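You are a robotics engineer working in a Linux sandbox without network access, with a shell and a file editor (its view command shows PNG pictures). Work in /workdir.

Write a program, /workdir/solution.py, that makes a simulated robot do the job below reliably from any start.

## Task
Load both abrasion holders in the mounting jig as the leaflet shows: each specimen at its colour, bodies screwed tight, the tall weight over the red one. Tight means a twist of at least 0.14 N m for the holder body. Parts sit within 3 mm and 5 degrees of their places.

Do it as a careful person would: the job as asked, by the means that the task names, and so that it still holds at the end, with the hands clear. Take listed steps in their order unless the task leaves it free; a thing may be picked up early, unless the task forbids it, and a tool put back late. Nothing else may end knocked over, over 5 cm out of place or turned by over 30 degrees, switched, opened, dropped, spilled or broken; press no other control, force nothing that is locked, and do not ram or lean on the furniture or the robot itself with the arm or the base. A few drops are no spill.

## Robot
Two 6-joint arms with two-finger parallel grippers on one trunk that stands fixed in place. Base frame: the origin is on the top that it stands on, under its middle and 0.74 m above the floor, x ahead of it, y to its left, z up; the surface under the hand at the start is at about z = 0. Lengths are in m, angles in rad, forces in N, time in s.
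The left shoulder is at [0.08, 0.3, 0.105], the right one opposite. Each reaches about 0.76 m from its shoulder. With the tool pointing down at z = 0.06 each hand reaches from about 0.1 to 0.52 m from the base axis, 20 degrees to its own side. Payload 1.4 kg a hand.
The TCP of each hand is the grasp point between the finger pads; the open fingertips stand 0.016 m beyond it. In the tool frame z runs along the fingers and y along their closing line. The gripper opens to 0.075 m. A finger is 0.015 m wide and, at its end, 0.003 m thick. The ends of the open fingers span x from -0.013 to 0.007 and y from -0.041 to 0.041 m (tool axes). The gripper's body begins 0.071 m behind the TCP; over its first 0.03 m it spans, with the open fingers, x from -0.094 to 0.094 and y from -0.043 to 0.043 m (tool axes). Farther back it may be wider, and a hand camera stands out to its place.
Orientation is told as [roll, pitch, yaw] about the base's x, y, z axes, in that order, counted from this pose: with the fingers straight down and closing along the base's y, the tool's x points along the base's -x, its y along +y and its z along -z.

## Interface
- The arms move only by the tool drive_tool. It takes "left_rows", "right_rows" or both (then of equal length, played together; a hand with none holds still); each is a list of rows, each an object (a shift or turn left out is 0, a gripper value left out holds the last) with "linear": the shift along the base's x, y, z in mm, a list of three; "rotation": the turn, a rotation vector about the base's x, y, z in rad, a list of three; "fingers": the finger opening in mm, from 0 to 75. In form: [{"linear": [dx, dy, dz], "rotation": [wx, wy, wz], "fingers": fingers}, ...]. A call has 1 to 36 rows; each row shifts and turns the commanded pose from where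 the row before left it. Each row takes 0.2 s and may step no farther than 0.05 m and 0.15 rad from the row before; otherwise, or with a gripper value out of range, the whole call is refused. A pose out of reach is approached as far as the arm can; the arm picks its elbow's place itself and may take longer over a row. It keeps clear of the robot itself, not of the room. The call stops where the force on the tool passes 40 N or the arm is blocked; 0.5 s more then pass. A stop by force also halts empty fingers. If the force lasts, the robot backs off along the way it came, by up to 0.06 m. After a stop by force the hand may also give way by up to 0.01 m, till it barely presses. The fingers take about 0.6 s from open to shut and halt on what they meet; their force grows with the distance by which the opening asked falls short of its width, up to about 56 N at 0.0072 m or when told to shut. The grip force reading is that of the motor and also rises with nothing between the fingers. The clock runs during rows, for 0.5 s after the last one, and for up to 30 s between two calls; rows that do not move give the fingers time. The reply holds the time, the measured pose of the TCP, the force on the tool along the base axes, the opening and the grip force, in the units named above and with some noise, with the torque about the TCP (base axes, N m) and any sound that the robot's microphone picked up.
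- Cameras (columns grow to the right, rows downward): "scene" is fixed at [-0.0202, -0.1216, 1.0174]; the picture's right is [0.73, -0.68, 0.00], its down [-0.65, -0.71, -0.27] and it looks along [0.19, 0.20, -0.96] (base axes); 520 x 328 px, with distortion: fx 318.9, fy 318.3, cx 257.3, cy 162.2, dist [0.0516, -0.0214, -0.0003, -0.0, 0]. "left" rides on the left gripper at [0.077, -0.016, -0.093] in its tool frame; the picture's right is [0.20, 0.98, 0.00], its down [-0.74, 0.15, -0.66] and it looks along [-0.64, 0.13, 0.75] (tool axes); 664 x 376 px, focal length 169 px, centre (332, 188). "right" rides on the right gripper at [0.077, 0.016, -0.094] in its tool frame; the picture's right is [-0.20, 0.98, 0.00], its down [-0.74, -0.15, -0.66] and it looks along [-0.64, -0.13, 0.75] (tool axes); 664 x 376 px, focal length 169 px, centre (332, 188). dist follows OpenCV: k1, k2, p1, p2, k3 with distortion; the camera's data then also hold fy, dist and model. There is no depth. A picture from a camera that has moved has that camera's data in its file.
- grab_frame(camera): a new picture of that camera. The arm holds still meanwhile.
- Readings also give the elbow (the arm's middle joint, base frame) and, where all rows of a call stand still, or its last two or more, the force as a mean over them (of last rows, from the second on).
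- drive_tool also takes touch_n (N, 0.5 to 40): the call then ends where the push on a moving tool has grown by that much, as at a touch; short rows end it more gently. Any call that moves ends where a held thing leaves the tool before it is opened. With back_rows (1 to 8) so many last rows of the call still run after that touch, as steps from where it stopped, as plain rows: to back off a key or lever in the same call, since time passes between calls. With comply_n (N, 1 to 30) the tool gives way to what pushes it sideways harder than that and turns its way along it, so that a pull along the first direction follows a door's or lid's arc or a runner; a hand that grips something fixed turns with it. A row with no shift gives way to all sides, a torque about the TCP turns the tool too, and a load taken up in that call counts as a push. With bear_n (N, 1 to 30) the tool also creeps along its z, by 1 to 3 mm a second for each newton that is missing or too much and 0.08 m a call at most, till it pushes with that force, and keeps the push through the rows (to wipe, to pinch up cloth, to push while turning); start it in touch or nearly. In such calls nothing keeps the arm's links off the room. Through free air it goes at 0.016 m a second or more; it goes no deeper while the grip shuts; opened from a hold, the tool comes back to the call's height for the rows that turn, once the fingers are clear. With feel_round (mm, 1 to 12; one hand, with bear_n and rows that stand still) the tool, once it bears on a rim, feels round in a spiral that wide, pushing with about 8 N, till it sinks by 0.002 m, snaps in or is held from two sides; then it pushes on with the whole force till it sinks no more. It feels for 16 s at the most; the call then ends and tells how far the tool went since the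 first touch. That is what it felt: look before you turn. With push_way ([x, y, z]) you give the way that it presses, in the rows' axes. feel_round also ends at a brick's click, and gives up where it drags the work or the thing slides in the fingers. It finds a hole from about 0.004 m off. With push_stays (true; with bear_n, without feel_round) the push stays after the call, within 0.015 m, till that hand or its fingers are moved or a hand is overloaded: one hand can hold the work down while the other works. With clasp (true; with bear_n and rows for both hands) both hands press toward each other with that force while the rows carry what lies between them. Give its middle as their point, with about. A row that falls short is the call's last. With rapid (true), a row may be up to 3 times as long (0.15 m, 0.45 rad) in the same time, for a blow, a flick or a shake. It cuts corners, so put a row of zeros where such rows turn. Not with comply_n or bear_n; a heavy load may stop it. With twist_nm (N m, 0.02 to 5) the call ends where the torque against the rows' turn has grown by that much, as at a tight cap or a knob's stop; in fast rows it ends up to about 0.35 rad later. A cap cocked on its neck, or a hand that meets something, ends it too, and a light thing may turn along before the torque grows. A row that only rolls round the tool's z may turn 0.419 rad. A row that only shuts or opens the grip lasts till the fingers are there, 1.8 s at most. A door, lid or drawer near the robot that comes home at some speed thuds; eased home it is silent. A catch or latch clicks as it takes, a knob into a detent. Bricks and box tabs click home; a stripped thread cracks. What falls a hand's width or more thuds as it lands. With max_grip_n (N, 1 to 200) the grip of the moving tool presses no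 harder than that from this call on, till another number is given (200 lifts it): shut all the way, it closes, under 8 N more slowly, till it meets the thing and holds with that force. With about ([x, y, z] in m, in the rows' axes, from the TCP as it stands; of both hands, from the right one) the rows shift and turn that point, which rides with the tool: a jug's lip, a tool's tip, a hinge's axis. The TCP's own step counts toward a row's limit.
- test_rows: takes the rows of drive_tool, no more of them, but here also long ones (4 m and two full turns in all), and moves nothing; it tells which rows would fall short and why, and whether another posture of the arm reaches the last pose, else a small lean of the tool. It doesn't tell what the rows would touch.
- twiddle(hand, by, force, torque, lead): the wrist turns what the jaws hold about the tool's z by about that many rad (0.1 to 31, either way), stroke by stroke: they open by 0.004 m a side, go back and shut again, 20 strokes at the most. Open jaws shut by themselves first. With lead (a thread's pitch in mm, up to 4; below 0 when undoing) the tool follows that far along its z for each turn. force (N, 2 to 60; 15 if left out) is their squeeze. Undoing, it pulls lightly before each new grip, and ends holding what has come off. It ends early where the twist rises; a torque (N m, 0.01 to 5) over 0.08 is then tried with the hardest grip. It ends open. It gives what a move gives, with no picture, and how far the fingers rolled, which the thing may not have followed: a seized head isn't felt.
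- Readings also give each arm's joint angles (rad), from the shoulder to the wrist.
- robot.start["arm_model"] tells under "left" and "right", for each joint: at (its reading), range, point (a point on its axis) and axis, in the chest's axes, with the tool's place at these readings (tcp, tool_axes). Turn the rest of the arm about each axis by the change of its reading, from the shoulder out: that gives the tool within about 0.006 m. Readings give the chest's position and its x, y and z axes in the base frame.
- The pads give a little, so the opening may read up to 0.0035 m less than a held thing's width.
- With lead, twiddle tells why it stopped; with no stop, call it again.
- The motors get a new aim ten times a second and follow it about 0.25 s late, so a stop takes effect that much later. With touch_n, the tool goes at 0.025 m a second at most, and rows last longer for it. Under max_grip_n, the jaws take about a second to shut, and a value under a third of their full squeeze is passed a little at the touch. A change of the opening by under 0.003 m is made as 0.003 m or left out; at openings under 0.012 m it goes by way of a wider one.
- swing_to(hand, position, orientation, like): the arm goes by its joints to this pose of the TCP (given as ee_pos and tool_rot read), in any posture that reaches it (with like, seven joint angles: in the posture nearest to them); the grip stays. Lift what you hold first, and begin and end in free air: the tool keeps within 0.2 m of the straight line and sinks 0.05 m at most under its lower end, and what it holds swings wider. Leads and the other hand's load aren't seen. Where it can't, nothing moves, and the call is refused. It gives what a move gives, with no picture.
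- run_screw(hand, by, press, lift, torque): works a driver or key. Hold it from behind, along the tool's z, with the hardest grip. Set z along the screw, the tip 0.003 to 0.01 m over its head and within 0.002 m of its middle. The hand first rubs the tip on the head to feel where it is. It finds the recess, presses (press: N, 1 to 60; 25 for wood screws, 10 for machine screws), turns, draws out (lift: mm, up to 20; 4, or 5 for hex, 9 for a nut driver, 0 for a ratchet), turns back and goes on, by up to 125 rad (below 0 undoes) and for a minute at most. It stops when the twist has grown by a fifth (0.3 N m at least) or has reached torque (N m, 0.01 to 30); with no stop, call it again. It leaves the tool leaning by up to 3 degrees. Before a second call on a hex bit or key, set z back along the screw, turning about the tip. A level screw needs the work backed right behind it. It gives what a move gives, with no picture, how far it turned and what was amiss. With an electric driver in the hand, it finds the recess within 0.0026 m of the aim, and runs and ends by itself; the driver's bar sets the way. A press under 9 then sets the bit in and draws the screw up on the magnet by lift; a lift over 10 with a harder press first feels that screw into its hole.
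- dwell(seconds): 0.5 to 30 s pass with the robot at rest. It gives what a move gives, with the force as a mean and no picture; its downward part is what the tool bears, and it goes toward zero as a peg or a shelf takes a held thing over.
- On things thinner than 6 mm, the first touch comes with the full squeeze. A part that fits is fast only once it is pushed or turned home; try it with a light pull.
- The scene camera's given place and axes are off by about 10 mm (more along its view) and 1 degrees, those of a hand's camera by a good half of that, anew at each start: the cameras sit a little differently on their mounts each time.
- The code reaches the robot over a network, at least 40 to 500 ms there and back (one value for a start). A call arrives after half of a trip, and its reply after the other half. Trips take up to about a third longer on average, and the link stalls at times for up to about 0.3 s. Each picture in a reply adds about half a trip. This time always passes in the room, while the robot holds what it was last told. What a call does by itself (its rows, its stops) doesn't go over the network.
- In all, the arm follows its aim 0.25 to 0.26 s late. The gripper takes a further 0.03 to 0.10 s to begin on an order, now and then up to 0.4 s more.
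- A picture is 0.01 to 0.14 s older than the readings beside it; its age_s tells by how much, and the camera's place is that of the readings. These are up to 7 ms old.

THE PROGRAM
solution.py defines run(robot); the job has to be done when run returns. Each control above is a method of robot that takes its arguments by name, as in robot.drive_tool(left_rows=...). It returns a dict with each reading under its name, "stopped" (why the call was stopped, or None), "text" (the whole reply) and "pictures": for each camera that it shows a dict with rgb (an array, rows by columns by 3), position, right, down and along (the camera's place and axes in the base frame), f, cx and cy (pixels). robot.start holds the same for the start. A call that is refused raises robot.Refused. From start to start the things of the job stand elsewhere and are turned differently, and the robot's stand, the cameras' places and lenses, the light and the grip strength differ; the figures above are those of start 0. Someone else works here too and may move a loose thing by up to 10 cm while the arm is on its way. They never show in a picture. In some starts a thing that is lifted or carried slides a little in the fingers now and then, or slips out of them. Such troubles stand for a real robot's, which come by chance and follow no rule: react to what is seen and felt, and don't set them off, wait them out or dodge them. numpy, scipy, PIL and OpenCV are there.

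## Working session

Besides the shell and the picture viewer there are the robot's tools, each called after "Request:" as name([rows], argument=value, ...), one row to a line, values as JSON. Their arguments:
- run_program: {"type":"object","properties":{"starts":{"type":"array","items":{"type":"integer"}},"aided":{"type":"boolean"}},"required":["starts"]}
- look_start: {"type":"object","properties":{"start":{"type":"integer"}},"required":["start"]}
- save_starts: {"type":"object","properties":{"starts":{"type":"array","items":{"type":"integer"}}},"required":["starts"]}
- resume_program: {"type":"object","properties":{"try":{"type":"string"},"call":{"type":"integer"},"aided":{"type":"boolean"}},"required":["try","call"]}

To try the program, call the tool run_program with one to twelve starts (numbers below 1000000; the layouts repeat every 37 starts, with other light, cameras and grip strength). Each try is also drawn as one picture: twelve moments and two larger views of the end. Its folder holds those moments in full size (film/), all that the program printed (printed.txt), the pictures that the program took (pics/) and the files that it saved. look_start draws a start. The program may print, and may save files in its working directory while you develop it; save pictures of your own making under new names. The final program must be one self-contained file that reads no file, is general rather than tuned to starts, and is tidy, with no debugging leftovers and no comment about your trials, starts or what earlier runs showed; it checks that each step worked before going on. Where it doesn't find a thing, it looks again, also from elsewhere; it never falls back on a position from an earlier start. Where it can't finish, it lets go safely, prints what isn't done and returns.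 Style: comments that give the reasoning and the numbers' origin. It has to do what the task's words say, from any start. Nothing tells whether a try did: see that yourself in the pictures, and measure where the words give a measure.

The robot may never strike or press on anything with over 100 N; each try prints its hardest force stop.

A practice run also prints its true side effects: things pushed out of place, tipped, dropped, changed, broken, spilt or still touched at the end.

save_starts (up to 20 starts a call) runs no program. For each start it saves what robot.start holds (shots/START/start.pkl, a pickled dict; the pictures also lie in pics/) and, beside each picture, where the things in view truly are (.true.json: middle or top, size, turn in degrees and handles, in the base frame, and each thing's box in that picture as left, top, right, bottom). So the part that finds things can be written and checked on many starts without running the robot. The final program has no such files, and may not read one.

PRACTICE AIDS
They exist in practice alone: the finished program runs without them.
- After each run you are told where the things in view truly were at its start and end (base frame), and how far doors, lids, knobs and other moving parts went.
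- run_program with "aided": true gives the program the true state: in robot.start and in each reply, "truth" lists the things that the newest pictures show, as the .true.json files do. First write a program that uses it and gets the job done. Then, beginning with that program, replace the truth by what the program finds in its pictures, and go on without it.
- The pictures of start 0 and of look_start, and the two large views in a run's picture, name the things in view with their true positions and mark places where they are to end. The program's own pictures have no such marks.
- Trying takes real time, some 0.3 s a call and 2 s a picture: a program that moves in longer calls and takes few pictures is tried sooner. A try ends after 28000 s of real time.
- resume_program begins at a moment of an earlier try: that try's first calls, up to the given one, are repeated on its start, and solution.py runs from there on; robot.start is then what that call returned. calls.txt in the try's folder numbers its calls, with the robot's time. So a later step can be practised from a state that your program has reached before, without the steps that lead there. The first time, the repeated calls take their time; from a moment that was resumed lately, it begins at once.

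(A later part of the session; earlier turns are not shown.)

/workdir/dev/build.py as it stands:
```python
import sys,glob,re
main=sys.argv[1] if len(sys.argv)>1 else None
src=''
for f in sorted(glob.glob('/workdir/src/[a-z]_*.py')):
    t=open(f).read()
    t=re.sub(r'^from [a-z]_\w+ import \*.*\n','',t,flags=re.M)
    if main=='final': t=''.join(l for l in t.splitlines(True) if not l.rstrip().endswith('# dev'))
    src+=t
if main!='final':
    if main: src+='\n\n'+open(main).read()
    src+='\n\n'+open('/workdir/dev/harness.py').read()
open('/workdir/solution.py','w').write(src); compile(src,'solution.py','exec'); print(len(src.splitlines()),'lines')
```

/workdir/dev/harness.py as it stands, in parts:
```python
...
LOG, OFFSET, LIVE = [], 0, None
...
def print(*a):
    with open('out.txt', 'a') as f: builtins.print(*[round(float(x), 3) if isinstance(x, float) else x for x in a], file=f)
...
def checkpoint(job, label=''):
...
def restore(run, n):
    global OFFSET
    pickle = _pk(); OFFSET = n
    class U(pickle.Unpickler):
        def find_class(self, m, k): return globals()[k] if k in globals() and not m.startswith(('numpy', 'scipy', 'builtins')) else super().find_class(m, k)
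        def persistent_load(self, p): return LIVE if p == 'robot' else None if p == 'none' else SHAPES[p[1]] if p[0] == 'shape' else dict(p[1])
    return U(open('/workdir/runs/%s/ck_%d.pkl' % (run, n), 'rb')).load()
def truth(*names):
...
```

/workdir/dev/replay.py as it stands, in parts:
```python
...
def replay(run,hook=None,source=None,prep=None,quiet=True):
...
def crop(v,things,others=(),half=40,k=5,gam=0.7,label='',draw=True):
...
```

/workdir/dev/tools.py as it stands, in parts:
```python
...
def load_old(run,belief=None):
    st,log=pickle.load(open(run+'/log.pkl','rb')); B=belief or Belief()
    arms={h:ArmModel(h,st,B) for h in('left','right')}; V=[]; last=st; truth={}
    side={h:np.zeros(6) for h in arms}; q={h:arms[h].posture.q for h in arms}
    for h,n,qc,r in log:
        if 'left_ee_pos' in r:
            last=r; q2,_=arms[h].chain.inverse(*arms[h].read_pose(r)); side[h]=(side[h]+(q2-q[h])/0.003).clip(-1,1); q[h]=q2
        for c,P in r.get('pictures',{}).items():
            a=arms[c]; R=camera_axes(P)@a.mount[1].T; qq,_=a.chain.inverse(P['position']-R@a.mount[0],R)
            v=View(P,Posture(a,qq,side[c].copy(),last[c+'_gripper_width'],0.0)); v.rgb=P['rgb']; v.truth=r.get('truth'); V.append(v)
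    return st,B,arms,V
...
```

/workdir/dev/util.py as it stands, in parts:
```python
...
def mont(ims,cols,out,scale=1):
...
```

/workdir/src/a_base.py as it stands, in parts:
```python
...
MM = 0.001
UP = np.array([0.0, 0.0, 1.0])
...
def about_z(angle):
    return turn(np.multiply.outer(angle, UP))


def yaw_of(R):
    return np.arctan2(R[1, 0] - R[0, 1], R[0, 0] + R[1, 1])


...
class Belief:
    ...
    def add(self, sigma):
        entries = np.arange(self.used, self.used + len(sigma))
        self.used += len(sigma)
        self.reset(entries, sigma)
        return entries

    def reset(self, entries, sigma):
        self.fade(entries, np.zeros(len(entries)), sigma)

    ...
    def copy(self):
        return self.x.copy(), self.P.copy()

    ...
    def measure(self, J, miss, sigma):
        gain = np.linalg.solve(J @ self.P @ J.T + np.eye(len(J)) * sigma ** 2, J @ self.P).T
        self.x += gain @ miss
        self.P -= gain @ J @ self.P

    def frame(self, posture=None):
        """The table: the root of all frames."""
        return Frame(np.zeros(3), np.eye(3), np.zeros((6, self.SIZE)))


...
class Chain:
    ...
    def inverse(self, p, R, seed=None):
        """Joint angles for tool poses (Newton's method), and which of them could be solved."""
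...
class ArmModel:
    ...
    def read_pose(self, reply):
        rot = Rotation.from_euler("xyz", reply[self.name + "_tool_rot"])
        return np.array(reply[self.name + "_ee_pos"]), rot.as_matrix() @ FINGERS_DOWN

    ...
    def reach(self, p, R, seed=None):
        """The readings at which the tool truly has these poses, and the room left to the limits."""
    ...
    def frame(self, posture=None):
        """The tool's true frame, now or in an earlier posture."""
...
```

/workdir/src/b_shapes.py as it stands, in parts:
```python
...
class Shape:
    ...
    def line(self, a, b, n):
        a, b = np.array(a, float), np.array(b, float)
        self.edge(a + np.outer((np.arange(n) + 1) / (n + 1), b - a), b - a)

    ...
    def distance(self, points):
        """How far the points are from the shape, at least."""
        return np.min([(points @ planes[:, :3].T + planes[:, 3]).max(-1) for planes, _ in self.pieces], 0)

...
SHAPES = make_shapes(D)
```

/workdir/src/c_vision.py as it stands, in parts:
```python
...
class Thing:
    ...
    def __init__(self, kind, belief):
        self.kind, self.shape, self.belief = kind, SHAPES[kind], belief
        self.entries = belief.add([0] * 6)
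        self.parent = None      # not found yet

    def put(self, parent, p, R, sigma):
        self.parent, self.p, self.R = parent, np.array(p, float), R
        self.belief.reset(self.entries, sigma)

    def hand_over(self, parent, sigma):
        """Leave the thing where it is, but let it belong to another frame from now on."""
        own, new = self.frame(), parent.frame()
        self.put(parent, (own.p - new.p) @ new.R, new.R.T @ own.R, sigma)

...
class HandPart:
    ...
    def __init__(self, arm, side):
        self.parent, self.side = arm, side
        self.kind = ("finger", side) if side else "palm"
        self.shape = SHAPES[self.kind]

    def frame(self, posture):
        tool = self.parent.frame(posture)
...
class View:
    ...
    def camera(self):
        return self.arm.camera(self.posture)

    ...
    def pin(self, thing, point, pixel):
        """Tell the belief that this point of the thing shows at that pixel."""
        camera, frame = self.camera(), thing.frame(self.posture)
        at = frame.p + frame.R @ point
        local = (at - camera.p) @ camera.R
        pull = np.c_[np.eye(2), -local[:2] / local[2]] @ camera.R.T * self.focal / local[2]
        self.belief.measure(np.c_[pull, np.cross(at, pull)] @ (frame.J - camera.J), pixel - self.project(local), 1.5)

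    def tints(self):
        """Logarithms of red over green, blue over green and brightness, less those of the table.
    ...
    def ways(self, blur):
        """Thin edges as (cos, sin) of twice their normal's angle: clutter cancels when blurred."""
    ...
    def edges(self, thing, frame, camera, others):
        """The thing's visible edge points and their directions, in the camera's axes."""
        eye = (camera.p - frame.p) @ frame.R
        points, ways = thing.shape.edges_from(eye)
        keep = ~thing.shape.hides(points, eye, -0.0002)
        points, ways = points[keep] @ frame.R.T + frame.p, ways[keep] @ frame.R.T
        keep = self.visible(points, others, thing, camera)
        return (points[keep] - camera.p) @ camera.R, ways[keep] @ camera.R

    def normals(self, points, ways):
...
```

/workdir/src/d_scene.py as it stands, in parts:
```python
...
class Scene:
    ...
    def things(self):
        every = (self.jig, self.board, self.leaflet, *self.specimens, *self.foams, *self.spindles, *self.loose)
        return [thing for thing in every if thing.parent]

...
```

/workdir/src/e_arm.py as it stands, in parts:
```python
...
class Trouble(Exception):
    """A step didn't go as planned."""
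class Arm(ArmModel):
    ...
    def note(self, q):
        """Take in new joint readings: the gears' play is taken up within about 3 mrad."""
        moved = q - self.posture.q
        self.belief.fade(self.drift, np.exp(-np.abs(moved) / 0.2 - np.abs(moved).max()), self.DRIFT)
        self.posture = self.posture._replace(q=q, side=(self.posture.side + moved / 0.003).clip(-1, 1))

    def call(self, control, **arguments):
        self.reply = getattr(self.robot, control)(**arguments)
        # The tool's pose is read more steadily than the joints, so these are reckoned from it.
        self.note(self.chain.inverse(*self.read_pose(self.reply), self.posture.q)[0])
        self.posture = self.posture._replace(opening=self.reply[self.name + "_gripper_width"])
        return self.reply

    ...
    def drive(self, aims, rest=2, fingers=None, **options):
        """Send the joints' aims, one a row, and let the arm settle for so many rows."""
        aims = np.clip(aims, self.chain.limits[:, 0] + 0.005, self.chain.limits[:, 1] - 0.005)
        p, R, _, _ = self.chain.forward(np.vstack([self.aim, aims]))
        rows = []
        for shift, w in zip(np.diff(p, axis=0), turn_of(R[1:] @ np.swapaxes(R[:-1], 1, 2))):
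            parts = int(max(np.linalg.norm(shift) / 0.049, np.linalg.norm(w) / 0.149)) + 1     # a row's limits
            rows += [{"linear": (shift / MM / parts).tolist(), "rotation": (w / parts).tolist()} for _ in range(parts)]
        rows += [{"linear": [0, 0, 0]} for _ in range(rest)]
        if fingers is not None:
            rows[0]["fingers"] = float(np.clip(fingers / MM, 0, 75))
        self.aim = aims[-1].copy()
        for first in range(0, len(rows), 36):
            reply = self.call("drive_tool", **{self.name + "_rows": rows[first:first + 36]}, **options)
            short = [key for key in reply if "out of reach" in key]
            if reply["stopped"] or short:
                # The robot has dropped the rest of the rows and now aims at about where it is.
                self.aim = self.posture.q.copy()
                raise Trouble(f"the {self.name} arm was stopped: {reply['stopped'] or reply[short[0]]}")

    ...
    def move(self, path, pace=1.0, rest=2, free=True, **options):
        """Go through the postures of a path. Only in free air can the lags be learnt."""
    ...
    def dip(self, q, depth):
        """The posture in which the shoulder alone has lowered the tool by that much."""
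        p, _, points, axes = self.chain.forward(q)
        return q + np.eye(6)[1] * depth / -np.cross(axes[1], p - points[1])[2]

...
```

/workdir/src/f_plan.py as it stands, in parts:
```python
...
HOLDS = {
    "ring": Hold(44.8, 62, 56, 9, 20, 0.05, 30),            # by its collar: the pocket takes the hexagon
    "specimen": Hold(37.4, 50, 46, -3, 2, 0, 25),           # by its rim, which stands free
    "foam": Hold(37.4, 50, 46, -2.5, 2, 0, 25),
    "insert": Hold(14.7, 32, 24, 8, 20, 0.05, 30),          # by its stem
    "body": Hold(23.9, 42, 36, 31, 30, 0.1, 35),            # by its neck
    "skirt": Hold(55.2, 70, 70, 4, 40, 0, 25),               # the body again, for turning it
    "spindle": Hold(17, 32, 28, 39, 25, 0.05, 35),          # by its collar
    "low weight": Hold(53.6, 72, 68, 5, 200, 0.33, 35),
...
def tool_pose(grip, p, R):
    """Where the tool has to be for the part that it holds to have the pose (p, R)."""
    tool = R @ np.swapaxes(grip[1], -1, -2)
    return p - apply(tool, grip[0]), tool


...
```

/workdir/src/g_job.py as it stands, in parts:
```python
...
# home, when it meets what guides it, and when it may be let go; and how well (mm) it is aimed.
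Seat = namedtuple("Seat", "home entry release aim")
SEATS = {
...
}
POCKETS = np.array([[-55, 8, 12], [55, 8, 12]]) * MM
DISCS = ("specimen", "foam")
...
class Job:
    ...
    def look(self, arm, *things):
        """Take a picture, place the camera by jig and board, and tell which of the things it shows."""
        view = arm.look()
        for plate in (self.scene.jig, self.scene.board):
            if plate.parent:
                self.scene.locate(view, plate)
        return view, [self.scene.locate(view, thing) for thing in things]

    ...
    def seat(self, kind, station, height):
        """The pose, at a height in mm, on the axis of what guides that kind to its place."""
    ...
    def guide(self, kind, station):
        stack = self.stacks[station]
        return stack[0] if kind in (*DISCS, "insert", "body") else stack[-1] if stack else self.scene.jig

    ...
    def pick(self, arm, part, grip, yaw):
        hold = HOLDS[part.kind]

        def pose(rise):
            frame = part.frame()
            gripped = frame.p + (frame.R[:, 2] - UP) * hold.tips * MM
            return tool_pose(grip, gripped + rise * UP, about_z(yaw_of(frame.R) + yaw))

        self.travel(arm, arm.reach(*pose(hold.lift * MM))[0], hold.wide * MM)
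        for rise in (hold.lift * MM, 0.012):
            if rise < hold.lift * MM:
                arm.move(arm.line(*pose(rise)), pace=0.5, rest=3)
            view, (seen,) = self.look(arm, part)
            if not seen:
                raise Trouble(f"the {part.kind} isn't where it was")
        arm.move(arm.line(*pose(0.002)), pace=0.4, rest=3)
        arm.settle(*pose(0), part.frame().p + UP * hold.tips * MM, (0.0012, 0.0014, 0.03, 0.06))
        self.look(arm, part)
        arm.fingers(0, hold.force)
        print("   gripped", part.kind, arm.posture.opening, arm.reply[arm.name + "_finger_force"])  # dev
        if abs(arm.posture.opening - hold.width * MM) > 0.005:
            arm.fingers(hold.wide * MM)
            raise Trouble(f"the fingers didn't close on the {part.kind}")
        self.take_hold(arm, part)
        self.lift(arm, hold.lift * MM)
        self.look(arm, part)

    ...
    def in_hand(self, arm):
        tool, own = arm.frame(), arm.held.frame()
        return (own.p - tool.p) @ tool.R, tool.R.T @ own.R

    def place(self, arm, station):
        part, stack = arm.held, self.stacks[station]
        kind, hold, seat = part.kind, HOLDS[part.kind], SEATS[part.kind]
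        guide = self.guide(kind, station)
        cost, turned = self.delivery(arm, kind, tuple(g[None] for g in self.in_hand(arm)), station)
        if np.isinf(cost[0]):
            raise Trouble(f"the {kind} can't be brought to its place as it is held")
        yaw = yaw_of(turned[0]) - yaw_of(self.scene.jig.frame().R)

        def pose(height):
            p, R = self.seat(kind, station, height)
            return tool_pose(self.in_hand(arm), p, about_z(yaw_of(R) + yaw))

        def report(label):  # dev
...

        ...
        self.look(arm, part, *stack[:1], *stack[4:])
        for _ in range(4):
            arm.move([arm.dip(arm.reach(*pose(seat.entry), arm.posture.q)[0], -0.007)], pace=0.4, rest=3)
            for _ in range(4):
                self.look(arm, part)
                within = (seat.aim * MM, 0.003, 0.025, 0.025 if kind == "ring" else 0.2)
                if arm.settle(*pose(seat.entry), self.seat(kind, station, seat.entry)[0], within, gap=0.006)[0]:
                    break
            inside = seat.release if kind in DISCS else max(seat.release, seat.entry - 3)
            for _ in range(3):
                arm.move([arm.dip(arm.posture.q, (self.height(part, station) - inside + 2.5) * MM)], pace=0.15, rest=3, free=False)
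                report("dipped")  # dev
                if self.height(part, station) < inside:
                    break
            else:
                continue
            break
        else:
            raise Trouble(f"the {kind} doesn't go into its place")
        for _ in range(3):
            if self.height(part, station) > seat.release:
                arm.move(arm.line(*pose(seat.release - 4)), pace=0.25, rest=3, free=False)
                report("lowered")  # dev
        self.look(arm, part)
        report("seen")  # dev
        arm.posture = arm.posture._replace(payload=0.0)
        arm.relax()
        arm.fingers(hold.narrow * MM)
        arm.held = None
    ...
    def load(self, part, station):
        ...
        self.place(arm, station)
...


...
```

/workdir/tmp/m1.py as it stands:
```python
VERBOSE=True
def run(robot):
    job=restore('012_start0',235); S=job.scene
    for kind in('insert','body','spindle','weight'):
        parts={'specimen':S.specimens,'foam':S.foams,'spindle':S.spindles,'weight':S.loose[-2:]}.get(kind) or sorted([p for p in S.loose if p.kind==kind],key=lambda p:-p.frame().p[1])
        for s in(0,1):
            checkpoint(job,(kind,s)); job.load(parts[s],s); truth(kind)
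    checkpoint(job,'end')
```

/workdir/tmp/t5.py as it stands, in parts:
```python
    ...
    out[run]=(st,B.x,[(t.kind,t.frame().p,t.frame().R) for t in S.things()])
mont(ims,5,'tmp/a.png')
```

```bash
cd /workdir && cat > tmp/r.py <<'EOF'
import sys; sys.path.insert(0,'/workdir/dev'); from replay import *
G=replay('018_start0'); a=G.JOB.arms[0]
print(a.chain.limits.T)
for n,k,r in G.LOG[-24:]:
    if n=='drive_tool': print(len(k['left_rows']),r['left_joint angles'],r['left_ee_pos'],r['left_gripper_width'],[x for x in r if not x.startswith(('left','right','chest','text','pict','truth','stopped','clock'))])
b=G.JOB.stacks[0][-1].frame(); print(b.p,b.R)
EOF
python tmp/r.py; tail -22 runs/018_start0/out.txt | cut -c1-200
```

```text
ended with Trouble("the left arm can't reach there")
[[-2.583 -1.536  0.035 -1.536  0.035 -2.059]
 [ 3.019  2.059  3.054  1.536  3.107  2.059]]
2 [0.534, 0.017, 0.0, 2.014, 0.948, 1.555, 0.042] [0.2868, 0.1606, 0.0696] 0.0227 []
4 [0.534, 0.017, 0.0, 2.014, 0.948, 1.555, 0.042] [0.2868, 0.1605, 0.0696] 0.0356 []
5 [0.531, 0.0, 0.0, 1.941, 1.033, 1.555, 0.04] [0.288, 0.1607, 0.0921] 0.0356 []
4 [0.531, 0.0, 0.0, 1.939, 1.035, 1.553, 0.035] [0.288, 0.1612, 0.0924] 0.0697 []
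20 [0.372, -0.01, 0.0, 2.08, 1.052, 1.571, 1.522] [0.2893, 0.1636, 0.0638] 0.0697 []
5 [0.372, 0.003, 0.0, 2.15, 0.949, 1.567, 1.522] [0.2912, 0.1621, 0.0443] 0.0697 []
4 [0.37, 0.003, 0.0, 2.15, 0.946, 1.564, 1.522] [0.2919, 0.1617, 0.0444] 0.0545 []
3 [0.384, 0.051, 0.0, 2.103, 0.949, 1.56, 1.262] [0.2908, 0.1597, 0.0438] 0.0545 []
4 [0.408, 0.094, 0.0, 2.056, 0.953, 1.566, 0.979] [0.2905, 0.1593, 0.0433] 0.0545 []
4 [0.442, 0.127, 0.0, 2.018, 0.958, 1.566, 0.712] [0.2896, 0.1591, 0.0428] 0.0545 []
4 [0.478, 0.15, 0.0, 1.99, 0.96, 1.566, 0.452] [0.289, 0.1585, 0.0426] 0.0545 []
4 [0.52, 0.168, 0.0, 1.97, 0.967, 1.566, 0.192] [0.2883, 0.158, 0.0427] 0.0545 []
4 [0.564, 0.166, 0.0, 1.97, 0.965, 1.56, -0.066] [0.2878, 0.1574, 0.043] 0.0545 []
4 [0.607, 0.155, 0.0, 1.981, 0.963, 1.566, -0.321] [0.2875, 0.1578, 0.0432] 0.0545 []
4 [0.644, 0.127, 0.0, 2.012, 0.956, 1.559, -0.586] [0.2865, 0.1574, 0.0434] 0.0545 []
4 [0.677, 0.094, 0.0, 2.051, 0.951, 1.562, -0.853] [0.2865, 0.1583, 0.0439] 0.0545 []
4 [0.698, 0.051, 0.0, 2.096, 0.948, 1.555, -1.131] [0.2864, 0.1585, 0.0443] 0.0545 []
4 [0.716, -0.002, 0.0, 2.15, 0.939, 1.564, -1.415] [0.2865, 0.1591, 0.0448] 0.0545 []
2 [0.716, -0.002, 0.0, 2.152, 0.941, 1.564, -1.428] [0.2867, 0.1595, 0.0447] 0.0545 []
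4 [0.714, -0.002, 0.0, 2.152, 0.942, 1.564, -1.428] [0.2867, 0.1597, 0.0447] 0.0694 []
36 [0.372, 0.0, 0.0, 2.145, 0.948, 1.571, 1.518] [0.2933, 0.1623, 0.0461] 0.0694 []
[0.286 0.171 0.023] [[ 0.003  1.     0.004]
 [-1.     0.003 -0.004]
 [-0.004 -0.004  1.   ]]
      fit body 0.49 111 1.7 True
      settle left [ 0.1 -0.5 -0.9 -0.3  4.4  1.2]
      fit jig 0.67 170 2.0 True
      fit body 0.55 110 1.4 True
    turned 3.3 10.772 [0.12 0.11 0.04 0.09 0.12 0.1  0.11 0.09 0.07 0.13 0.06]
Traceback (most recent call last):
  File "solution.py", line 1568, in run
    _run(LIVE)
    ~~~~^^^^^^
  File "solution.py", line 1508, in run
    checkpoint(job,(kind,s)); job.load(parts[s],s); truth(kind)
                              ~~~~~~~~^^^^^^^^^^^^
  File "solution.py", line 1494, in load
    self.screw(arm, station)
    ~~~~~~~~~~^^^^^^^^^^^^^^
  File "solution.py", line 1468, in screw
    arm.settle(*pose(first), body.frame().p, (0.0015, 0.002, 0.03, 0.1))
    ~~~~~~~~~~^^^^^^^^^^^^^^^^^^^^^^^^^^^^^^^^^^^^^^^^^^^^^^^^^^^^^^^^^^
  File "solution.py", line 1023, in settle
    raise Trouble(f"the {self.name} arm can't reach there")
<run_path>.Trouble: the left arm can't reach there
```

```bash
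cd /workdir && python - <<'EOF'
f='/workdir/src/e_arm.py'; t=open(f).read()
t=t.replace('''        self.note(self.chain.inverse(*self.read_pose(self.reply), self.posture.q)[0])''','''        rough = np.array(self.reply[self.name + "_joint angles"])[self.chain.moving]
        self.note(self.chain.inverse(*self.read_pose(self.reply), rough)[0])''')
open(f,'w').write(t)
f='/workdir/src/c_vision.py'; t=open(f).read()
t=t.replace('''        self.entries = belief.add([0] * 6)
''','''        self.entries = belief.add([0] * 6)
        self.swell = belief.add([0])
''')
t=t.replace('''        self.belief.reset(self.entries, sigma)

    def hand_over''','''        self.belief.reset(self.entries, sigma)
        # Blur and glare move edges by about 0.3 mm, so the thing looks too large or too small,
        # and that must not be taken for its distance.
        self.belief.reset(self.swell, [0.0008 / np.ptp(self.shape.corners[:, 0])])

    def hand_over''')
t=t.replace('''        self.shape = SHAPES[self.kind]

    def frame(self, posture):''','''        self.shape, self.swell = SHAPES[self.kind], []

    def frame(self, posture):''')
t=t.replace('''        return (points[keep] - camera.p) @ camera.R, ways[keep] @ camera.R
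''','''        nearer = self.belief.x[thing.swell].sum() * self.middle(thing, frame, camera)
        return (points[keep] - camera.p) @ camera.R - nearer, ways[keep] @ camera.R

    def middle(self, thing, frame, camera):
        return (frame.p + frame.R @ thing.shape.corners.mean(0) - camera.p) @ camera.R
''')
t=t.replace('''frame.J - camera.J)
        # The added floor''','''frame.J - camera.J)
        J[:3, thing.swell] -= self.middle(thing, frame, camera)[:, None]
        # The added floor''')
open(f,'w').write(t)
f='/workdir/src/f_plan.py'; t=open(f).read()
t=t.replace("56, 9, 20, 0.05","56, 9, 200, 0.05").replace("24, 8, 20, 0.05","24, 8, 200, 0.05").replace("36, 31, 30, 0.1","36, 31, 200, 0.1").replace("28, 39, 25, 0.05","28, 39, 200, 0.05")
open(f,'w').write(t)
f='/workdir/src/g_job.py'; t=open(f).read()
a=t.index("            inside = seat.release if"); b=t.index("        for _ in range(3):\n            if self.height(part, station) > seat.release")
t=t[:a]+'''            inside = seat.release if kind in DISCS else max(seat.release, seat.entry - 3)
            entered = self.descend(arm, station, inside)
            report("dipped")  # dev
            if entered or kind in DISCS:
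                break
            # It stands on the rim, which tells its height better than the pictures did.
            own, under = part.frame(), guide.frame()
            J = (np.r_[UP, np.cross(own.p, UP)] @ (own.J - under.J))[None]
            self.belief.measure(J, [(seat.rim - self.height(part, station)) * MM], 0.0007)
            report("blocked")  # dev
        else:
            raise Trouble(f"the {kind} doesn't go into its place")
'''+t[b:]
t=t.replace('''    def place(self, arm, station):''','''    def descend(self, arm, station, goal):
        """Lower the held part by the shoulder alone; tell whether it got down to that height (mm)."""
        for least in (2, 4.5, 6):       # 4 mm more than it follows are about 4 N
            height = self.height(arm.held, station)
            arm.move([arm.dip(arm.posture.q, max(height - goal + 1.5, least) * MM)], pace=0.15, rest=3, free=False)
            if self.height(arm.held, station) < goal:
                return True
            if least > 2 and height - self.height(arm.held, station) < 0.7:
                break
        return False

    def place(self, arm, station):''')
a=t.index("Seat = namedtuple"); b=t.index("POCKETS =")
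t=t[:a]+'''Seat = namedtuple("Seat", "home rim entry release aim")
SEATS = {
    "ring": Seat(0, 5, 4.5, 2.3, 0.7),
    "specimen": Seat(2, 19, 18, 20.5, 0.6),
    "foam": Seat(4, 18.5, 17.5, 20, 0.6),
    "insert": Seat(7, 16, 15, 11.5, 0.5),
    "body": Seat(11.4, 16, 14.5, 13, 0.5),
    "spindle": Seat(27, 56.4, 55, 35, 0.6),
    "low weight": Seat(81, 122, 120, 84, 0.8),
    "tall weight": Seat(81, 122, 120, 84, 0.8),
}
'''+t[b:]
open(f,'w').write(t)
f='/workdir/dev/harness.py'; t=open(f).read()
t=t.replace("    return U(open('/workdir/runs/%s/ck_%d.pkl' % (run, n), 'rb')).load()","""    job = U(open('/workdir/runs/%s/ck_%d.pkl' % (run, n), 'rb')).load()
    for t in job.scene.things() + [job.scene.probe]:
        if not hasattr(t, 'swell'): t.swell = job.belief.add([0.0008 / np.ptp(t.shape.corners[:, 0])])
    return job""")
open(f,'w').write(t)
EOF
python dev/build.py tmp/m1.py
```

```text
1597 lines
```

Request:
resume_program(try="012_start0", call=235, aided=true)

```text
start 0: the program ran to its end; ended at 440 s after 54 calls; force stops 0; side effects: ab insert is still touched; picture: runs/019_start0/film.png
truly, at the start (base frame, m): blue specimen disc middle [0.353, 0.408, 0.021], turned -91.0 degrees; foam disc middle [0.413, 0.407, 0.022], turned -91.0 degrees; holder insert middle [0.186, -0.195, 0.01], turned 155.0 degrees; holder spindle middle [0.35, 0.286, 0.058], turned -91.0 degrees; low loading weight middle [0.38, -0.102, 0.01], turned -99.0 degrees; holder ring middle [0.145, 0.185, 0.008], turned -128.0 degrees; red specimen disc middle [0.352, 0.348, 0.021], turned -91.0 degrees; foam disc middle [0.412, 0.347, 0.022], turned -91.0 degrees; holder insert middle [0.144, 0.032, 0.01], turned 72.0 degrees; holder spindle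 middle [0.41, 0.285, 0.058], turned -91.0 degrees; tall loading weight middle [0.294, -0.097, 0.016], turned -47.0 degrees; holder body middle [0.17, -0.076, 0.024], turned -55.0 degrees; holder body middle [0.369, 0.017, 0.024], turned 97.0 degrees; specimen board middle [0.382, 0.347, 0.017], turned -91.0 degrees; leaflet middle [0.579, 0.11, 0.133], turned -90.0 degrees
truly, at the end (base frame, m): holder ring middle [0.29, 0.165, 0.022], turned 90.0 degrees; holder insert middle [0.186, -0.195, 0.01], turned 155.0 degrees; holder spindle middle [0.35, 0.286, 0.058], turned -91.0 degrees; low loading weight middle [0.38, -0.102, 0.01], turned -99.0 degrees; holder ring middle [0.29, 0.055, 0.02], turned -150.0 degrees; foam disc middle [0.289, 0.055, 0.017], turned 166.0 degrees; holder insert middle [0.289, 0.166, 0.034], turned 118.0 degrees; holder spindle middle [0.41, 0.285, 0.058], turned -91.0 degrees; tall loading weight middle [0.294, -0.097, 0.016], turned -47.0 degrees; holder body middle [0.17, -0.076, 0.024], turned -55.0 degrees; holder body middle [0.369, 0.017, 0.024], turned 97.0 degrees; specimen board middle [0.382, 0.347, 0.017], turned -91.0 degrees; leaflet middle [0.579, 0.11, 0.133], turned -90.0 degrees
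rm, station)
    ~~~~~~~~~~^^^^^^^^^^^^^^
  File "solution.py", line 1432, in place
    raise Trouble(f"the {kind} doesn't go into its place")
<run_path>.Trouble: the insert doesn't go into its place

calls 54 pictures 13 real 105s cpu 3s
```

```bash
cd /workdir && grep -v "fit [jbr]\|fit ins\|settle" runs/019_start0/out.txt | cut -c1-170
```

```text
== ck 235 ('insert', 0)
  choose insert 0 0.654 ('left', array([0.65, 0.  , 0.  ]))
   gripped insert 0.013 56.1
    dipped insert 13.365 [-0.541  0.538] [ 0.003 -0.001] [-2.3, 1.0, 4.8]
    blocked insert 14.721 [-1.458  0.745] [ 0.002 -0.001] [-2.3, 1.0, 4.8]
    dipped insert 13.457 [-1.148  0.737] [ 0.022 -0.011] [-4.8, 2.9, 3.1]
    blocked insert 14.383 [-1.67   0.832] [ 0.021 -0.011] [-4.8, 2.9, 3.1]
    dipped insert 15.311 [0.402 0.212] [-0.004  0.   ] [-2.5, 1.4, 5.0]
    blocked insert 15.491 [0.287 0.236] [-0.004  0.   ] [-2.5, 1.4, 5.0]
    dipped insert 13.424 [-1.888  1.112] [ 0.017 -0.009] [-2.7, 1.4, 3.0]
    blocked insert 14.026 [-2.21   1.158] [ 0.016 -0.009] [-2.7, 1.4, 3.0]
Traceback (most recent call last):
  File "solution.py", line 1593, in run
    _run(LIVE)
    ~~~~^^^^^^
  File "solution.py", line 1530, in run
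    checkpoint(job,(kind,s)); job.load(parts[s],s); truth(kind)
                              ~~~~~~~~^^^^^^^^^^^^
  File "solution.py", line 1514, in load
    self.place(arm, station)
    ~~~~~~~~~~^^^^^^^^^^^^^^
  File "solution.py", line 1432, in place
    raise Trouble(f"the {kind} doesn't go into its place")
<run_path>.Trouble: the insert doesn't go into its place
```

```bash
cd /workdir && cat > tmp/r.py <<'EOF'
import sys; sys.path.insert(0,'/workdir/dev'); from replay import *
ims=[]
def hook(G,v,t,good,n):
    if t.kind=='insert':
        f=t.frame(); tr=[(x['name'][7:],x['centre'],x['tilt']) for x in G.LAST['truth'] if ('insert' in x['name'] or 'ring' in x['name']) and np.linalg.norm(np.subtract(x['centre'],f.p))<0.05]
        ring=G.JOB.stacks[0][0]
        print(n,((f.p+f.R[:,2]*0.01)*1000).round(1),(ring.frame().p*1000).round(1),G.JOB.belief.x[t.swell],tr)
        if n>11: ims.append(crop(v,[t,ring],G.SCENE.things(),40,4,label=str(n)))
replay('019_start0',hook); mont(ims,4,'tmp/a.png',1.0)
EOF
python tmp/r.py
```

```text
2 [142.7  34.4  10. ] [285.4 170.7  12.7] [-0.008] [('insert', [0.144, 0.032, 0.01], 0)]
4 [142.6  34.4  10. ] [285.4 170.7  12.7] [-0.005] [('insert', [0.144, 0.032, 0.01], 0)]
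7 [142.6  34.4  10. ] [285.4 170.7  12.7] [-0.007] [('insert', [0.144, 0.032, 0.01], 0)]
10 [142.3  34.4  40.3] [285.4 170.7  12.7] [-0.026] [('insert', [0.144, 0.032, 0.041], 0)]
12 [285.2 172.7  50.4] [285.4 170.7  12.7] [-0.03] [('ring', [0.29, 0.165, 0.02], 0), ('insert', [0.289, 0.167, 0.051], 0)]
14 [288.5 170.3  46.7] [285.4 170.7  12.8] [-0.032] [('ring', [0.29, 0.165, 0.02], 0), ('insert', [0.292, 0.164, 0.047], 2)]
21 [286.8 170.9  43.9] [285.4 170.7  12.8] [-0.033] [('ring', [0.29, 0.165, 0.02], 0), ('insert', [0.29, 0.165, 0.044], 2)]
25 [285.5 171.1  43.1] [285.5 170.6  12.7] [-0.046] [('ring', [0.291, 0.164, 0.026], 1), ('insert', [0.29, 0.165, 0.042], 2)]
31 [287.  170.8  43.5] [285.5 170.6  12.7] [-0.047] [('ring', [0.293, 0.164, 0.027], 2), ('insert', [0.291, 0.165, 0.043], 2)]
35 [285.5 171.3  42.2] [285.5 170.7  12.6] [-0.055] [('ring', [0.292, 0.164, 0.025], 2), ('insert', [0.29, 0.165, 0.04], 2)]
38 [287.1 170.7  42. ] [285.5 170.7  12.6] [-0.055] [('ring', [0.293, 0.163, 0.025], 3), ('insert', [0.292, 0.164, 0.04], 2)]
42 [287.1 171.2  43.9] [285.5 170.6  12.6] [-0.057] [('ring', [0.294, 0.164, 0.029], 8), ('insert', [0.292, 0.165, 0.042], 2)]
52 [287.  170.5  42.7] [285.5 170.6  12.6] [-0.057] [('ring', [0.294, 0.163, 0.028], 8), ('insert', [0.292, 0.164, 0.041], 2)]
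ended with Trouble("the insert doesn't go into its place")
```

View /workdir/tmp/a.png

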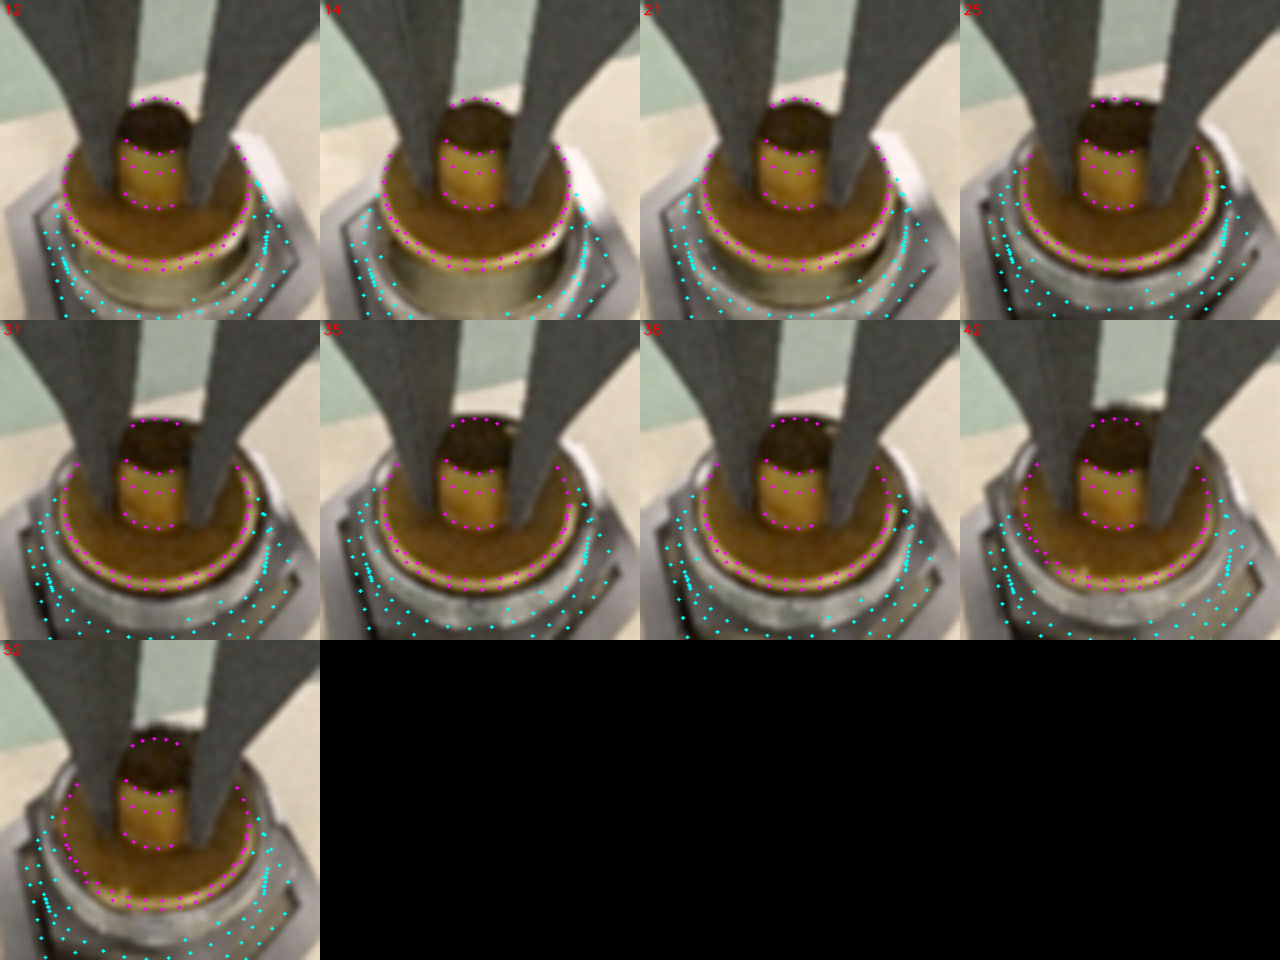

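```bash
cd /workdir && cat > tmp/m2.py <<'EOF'
VERBOSE=False
def tr(name,near):
    for n,k,r in LOG[::-1]:
        if n=='grab_frame':
            return [(t['yaw'],t['tilt'],t['centre']) for t in r['truth'] if name in t['name'] and np.linalg.norm(np.subtract(t['centre'],near)[:2])<0.02]
class Stop(Exception): pass
def run(robot):
    job=restore('012_start0',235); S=job.scene
    part=sorted([p for p in S.loose if p.kind=='insert'],key=lambda p:-p.frame().p[1])[0]
    old=Job.descend
    def d(self,arm,s,goal):
        print(old(self,arm,s,goal)); raise Stop
    Job.descend=d
    try: job.load(part,0)
    except Stop: pass
    Job.descend=old
    checkpoint(job,'blocked'); arm=job.arms[0]; n='left'; c=part.frame().p.copy()
    def rep(l):
        arm.look(); r=arm.reply; print(l,'h %.2f'%job.height(part,0),'F',r[n+'_wrist_force'],'T',r[n+'_ft_torque'],tr('insert',c),tr('ring',c))
    rep('blocked'); g=job.in_hand(arm); y0=yaw_of(part.frame().R); p,_=job.seat('insert',0,8)
    for i in range(10):
        arm.move([arm.reach(*tool_pose(g,p,about_z(y0+0.06*i)),arm.posture.q)[0]],rest=2,free=False); rep('turn')
EOF
python dev/build.py tmp/m2.py
```

```text
1611 lines
```

Request:
resume_program(try="012_start0", call=235, aided=true)

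```text
start 0: the program ran to its end; ended at 408 s after 40 calls; force stops 0; side effects: ab insert is still touched; picture: runs/020_start0/film.png
truly, at the start (base frame, m): blue specimen disc middle [0.353, 0.408, 0.021], turned -91.0 degrees; foam disc middle [0.413, 0.407, 0.022], turned -91.0 degrees; holder insert middle [0.186, -0.195, 0.01], turned 155.0 degrees; holder spindle middle [0.35, 0.286, 0.058], turned -91.0 degrees; low loading weight middle [0.38, -0.102, 0.01], turned -99.0 degrees; holder ring middle [0.145, 0.185, 0.008], turned -128.0 degrees; red specimen disc middle [0.352, 0.348, 0.021], turned -91.0 degrees; foam disc middle [0.412, 0.347, 0.022], turned -91.0 degrees; holder insert middle [0.144, 0.032, 0.01], turned 72.0 degrees; holder spindle middle [0.41, 0.285, 0.058], turned -91.0 degrees; tall loading weight middle [0.294, -0.097, 0.016], turned -47.0 degrees; holder body middle [0.17, -0.076, 0.024], turned -55.0 degrees; holder body middle [0.369, 0.017, 0.024], turned 97.0 degrees; specimen board middle [0.382, 0.347, 0.017], turned -91.0 degrees; leaflet middle [0.579, 0.11, 0.133], turned -90.0 degrees
truly, at the end (base frame, m): holder ring middle [0.29, 0.165, 0.02], turned 92.0 degrees; holder insert middle [0.186, -0.195, 0.01], turned 155.0 degrees; holder spindle middle [0.35, 0.286, 0.058], turned -91.0 degrees; low loading weight middle [0.38, -0.102, 0.01], turned -99.0 degrees; holder ring middle [0.29, 0.055, 0.02], turned -150.0 degrees; foam disc middle [0.289, 0.055, 0.017], turned 166.0 degrees; holder insert middle [0.289, 0.165, 0.03], turned 148.0 degrees; holder spindle middle [0.41, 0.285, 0.058], turned -91.0 degrees; tall loading weight middle [0.294, -0.097, 0.016], turned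 -47.0 degrees; holder body middle [0.17, -0.076, 0.024], turned -55.0 degrees; holder body middle [0.369, 0.017, 0.024], turned 97.0 degrees; specimen board middle [0.382, 0.347, 0.017], turned -91.0 degrees; leaflet middle [0.579, 0.11, 0.133], turned -90.0 degrees
calls 40 pictures 18 real 64s cpu 2s
```

```bash
cd /workdir && cat runs/020_start0/out.txt | cut -c1-190
```

```text
  choose insert 0 0.654 ('left', array([0.65, 0.  , 0.  ]))
      settle left [-0.3  1.3 -2.6  8.6 -0.7  0.8]
      settle left [ 0.3  0.2  0.9 -2.1 -3.4  2.6]
   gripped insert 0.013 55.7
      settle left [ 0.1 -1.7 -1.5 -6.4 -6.5 -2.1]
      settle left [ -0.1   0.7   0.7  -0.2   2.9 -37.1]
      settle left [ -0.2   0.5   1.4   0.7   1.6 -24.7]
      settle left [ -0.1   0.4   1.4   1.    0.7 -26.9]
False
== ck 254 blocked
blocked h 13.16 F [-1.9, 1.8, 3.9] T [-0.01, -0.05, 0.07] [(119.0, 1, [0.289, 0.165, 0.036])] [(89.0, 0, [0.29, 0.165, 0.02])]
turn h 11.87 F [1.9, 0.3, 6.4] T [-0.02, 0.12, -0.06] [(119.0, 1, [0.289, 0.165, 0.035])] [(89.0, 0, [0.29, 0.165, 0.02])]
turn h 11.35 F [2.0, -0.8, 6.5] T [0.02, 0.11, -0.15] [(121.0, 1, [0.289, 0.165, 0.034])] [(91.0, 0, [0.29, 0.165, 0.02])]
turn h 11.34 F [0.3, -1.7, 5.4] T [0.12, 0.03, -0.22] [(124.0, 1, [0.289, 0.165, 0.034])] [(92.0, 0, [0.29, 0.165, 0.02])]
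turn h 10.79 F [1.2, -1.1, 5.5] T [0.06, 0.01, -0.2] [(127.0, 1, [0.289, 0.165, 0.033])] [(92.0, 0, [0.29, 0.165, 0.02])]
turn h 10.48 F [1.0, -0.8, 5.3] T [0.05, 0.04, -0.22] [(131.0, 1, [0.289, 0.165, 0.033])] [(92.0, 0, [0.29, 0.165, 0.02])]
turn h 9.05 F [4.8, -3.7, -0.3] T [0.08, 0.02, -0.03] [(135.0, 1, [0.289, 0.165, 0.031])] [(92.0, 0, [0.29, 0.165, 0.02])]
turn h 8.60 F [-3.4, 1.2, -0.3] T [0.06, -0.02, -0.03] [(139.0, 1, [0.289, 0.164, 0.031])] [(92.0, 0, [0.29, 0.165, 0.02])]
turn h 8.11 F [1.9, -1.9, 3.9] T [-0.05, -0.04, -0.26] [(141.0, 1, [0.289, 0.164, 0.031])] [(92.0, 0, [0.29, 0.165, 0.02])]
turn h 8.59 F [4.2, -4.3, 0.7] T [-0.02, 0.04, -0.24] [(144.0, 1, [0.289, 0.165, 0.03])] [(92.0, 0, [0.29, 0.165, 0.02])]
turn h 7.81 F [0.9, -1.7, 3.5] T [-0.06, -0.01, -0.26] [(148.0, 1, [0.289, 0.165, 0.03])] [(92.0, 0, [0.29, 0.165, 0.02])]
```

```bash
cd /workdir && python - <<'EOF'
f='/workdir/src/g_job.py'; t=open(f).read()
t=t.replace('''        def pose(height):
            p, R = self.seat(kind, station, height)
            return tool_pose(self.in_hand(arm), p, about_z(yaw_of(R) + yaw))
''','''        def pose(height, twist=0.0):
            p, R = self.seat(kind, station, height)
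            return tool_pose(self.in_hand(arm), p, about_z(yaw_of(R) + yaw + twist))

        def wring():
            """Press with about 5 to 9 N and twist: a close fit binds except at some angles."""
            depth = max(self.height(part, station) - 12, seat.home - 7)
            twists = np.r_[np.linspace(0, 0.26, 3), np.linspace(0.13, -0.26, 4)]
            arm.move(arm.reach(*pose(depth, twists), arm.posture.q)[0], pace=0.35, rest=3, free=False)
            report("wrung")  # dev
''')
t=t.replace('''            entered = self.descend(arm, station, inside)
            report("dipped")  # dev
            if entered or kind in DISCS:
                break
''','''            entered = self.descend(arm, station, inside)
            report("dipped")  # dev
            if kind == "insert" or not (entered or kind in ("ring", *DISCS)):
                wring()
            if self.height(part, station) < inside or kind in DISCS:
                break
''')
a=t.index("        for _ in range(3):\n            if self.height(part, station) > seat.release"); b=t.index('        self.look(arm, part)\n        report("seen")')
t=t[:a]+'''        if self.height(part, station) > seat.release and kind not in DISCS:
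            arm.move(arm.line(*pose(seat.release - 5)), pace=0.25, rest=3, free=False)
            report("lowered")  # dev
            if self.height(part, station) > seat.release:
                wring()
'''+t[b:]
t=t.replace("Seat(7, 16, 15, 11.5, 0.5)","Seat(7, 16, 15, 9.5, 0.5)")
open(f,'w').write(t)
EOF
python dev/build.py tmp/m1.py
```

```text
1607 lines
```

Request:
resume_program(try="012_start0", call=235, aided=true)

```text
start 0: the program ran to its end; ended at 974 s after 393 calls; force stops 0; side effects: none; picture: runs/021_start0/film.png
truly, at the start (base frame, m): blue specimen disc middle [0.353, 0.408, 0.021], turned -91.0 degrees; foam disc middle [0.413, 0.407, 0.022], turned -91.0 degrees; holder insert middle [0.186, -0.195, 0.01], turned 155.0 degrees; holder spindle middle [0.35, 0.286, 0.058], turned -91.0 degrees; low loading weight middle [0.38, -0.102, 0.01], turned -99.0 degrees; holder ring middle [0.145, 0.185, 0.008], turned -128.0 degrees; red specimen disc middle [0.352, 0.348, 0.021], turned -91.0 degrees; foam disc middle [0.412, 0.347, 0.022], turned -91.0 degrees; holder insert middle [0.144, 0.032, 0.01], turned 72.0 degrees; holder spindle middle [0.41, 0.285, 0.058], turned -91.0 degrees; tall loading weight middle [0.294, -0.097, 0.016], turned -47.0 degrees; holder body middle [0.17, -0.076, 0.024], turned -55.0 degrees; holder body middle [0.369, 0.017, 0.024], turned 97.0 degrees; specimen board middle [0.382, 0.347, 0.017], turned -91.0 degrees; leaflet middle [0.579, 0.11, 0.133], turned -90.0 degrees
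truly, at the end (base frame, m): holder ring middle [0.29, 0.165, 0.02], turned 88.0 degrees; holder spindle middle [0.29, 0.165, 0.094], turned -127.0 degrees; low loading weight middle [0.291, 0.164, 0.111], turned -97.0 degrees; holder ring middle [0.29, 0.055, 0.02], turned -150.0 degrees; holder spindle middle [0.29, 0.056, 0.094], turned -134.0 degrees; tall loading weight middle [0.444, -0.009, 0.016], turned 32.0 degrees; holder body middle [0.29, 0.055, 0.045], turned -18.0 degrees; holder body middle [0.29, 0.165, 0.045], turned 112.0 degrees; leaflet middle [0.579, 0.11, 0.133], turned -90.0 degrees; specimen board middle [0.382, 0.347, 0.017], turned -91.0 degrees
calls 393 pictures 87 real 1074s cpu 17s
```

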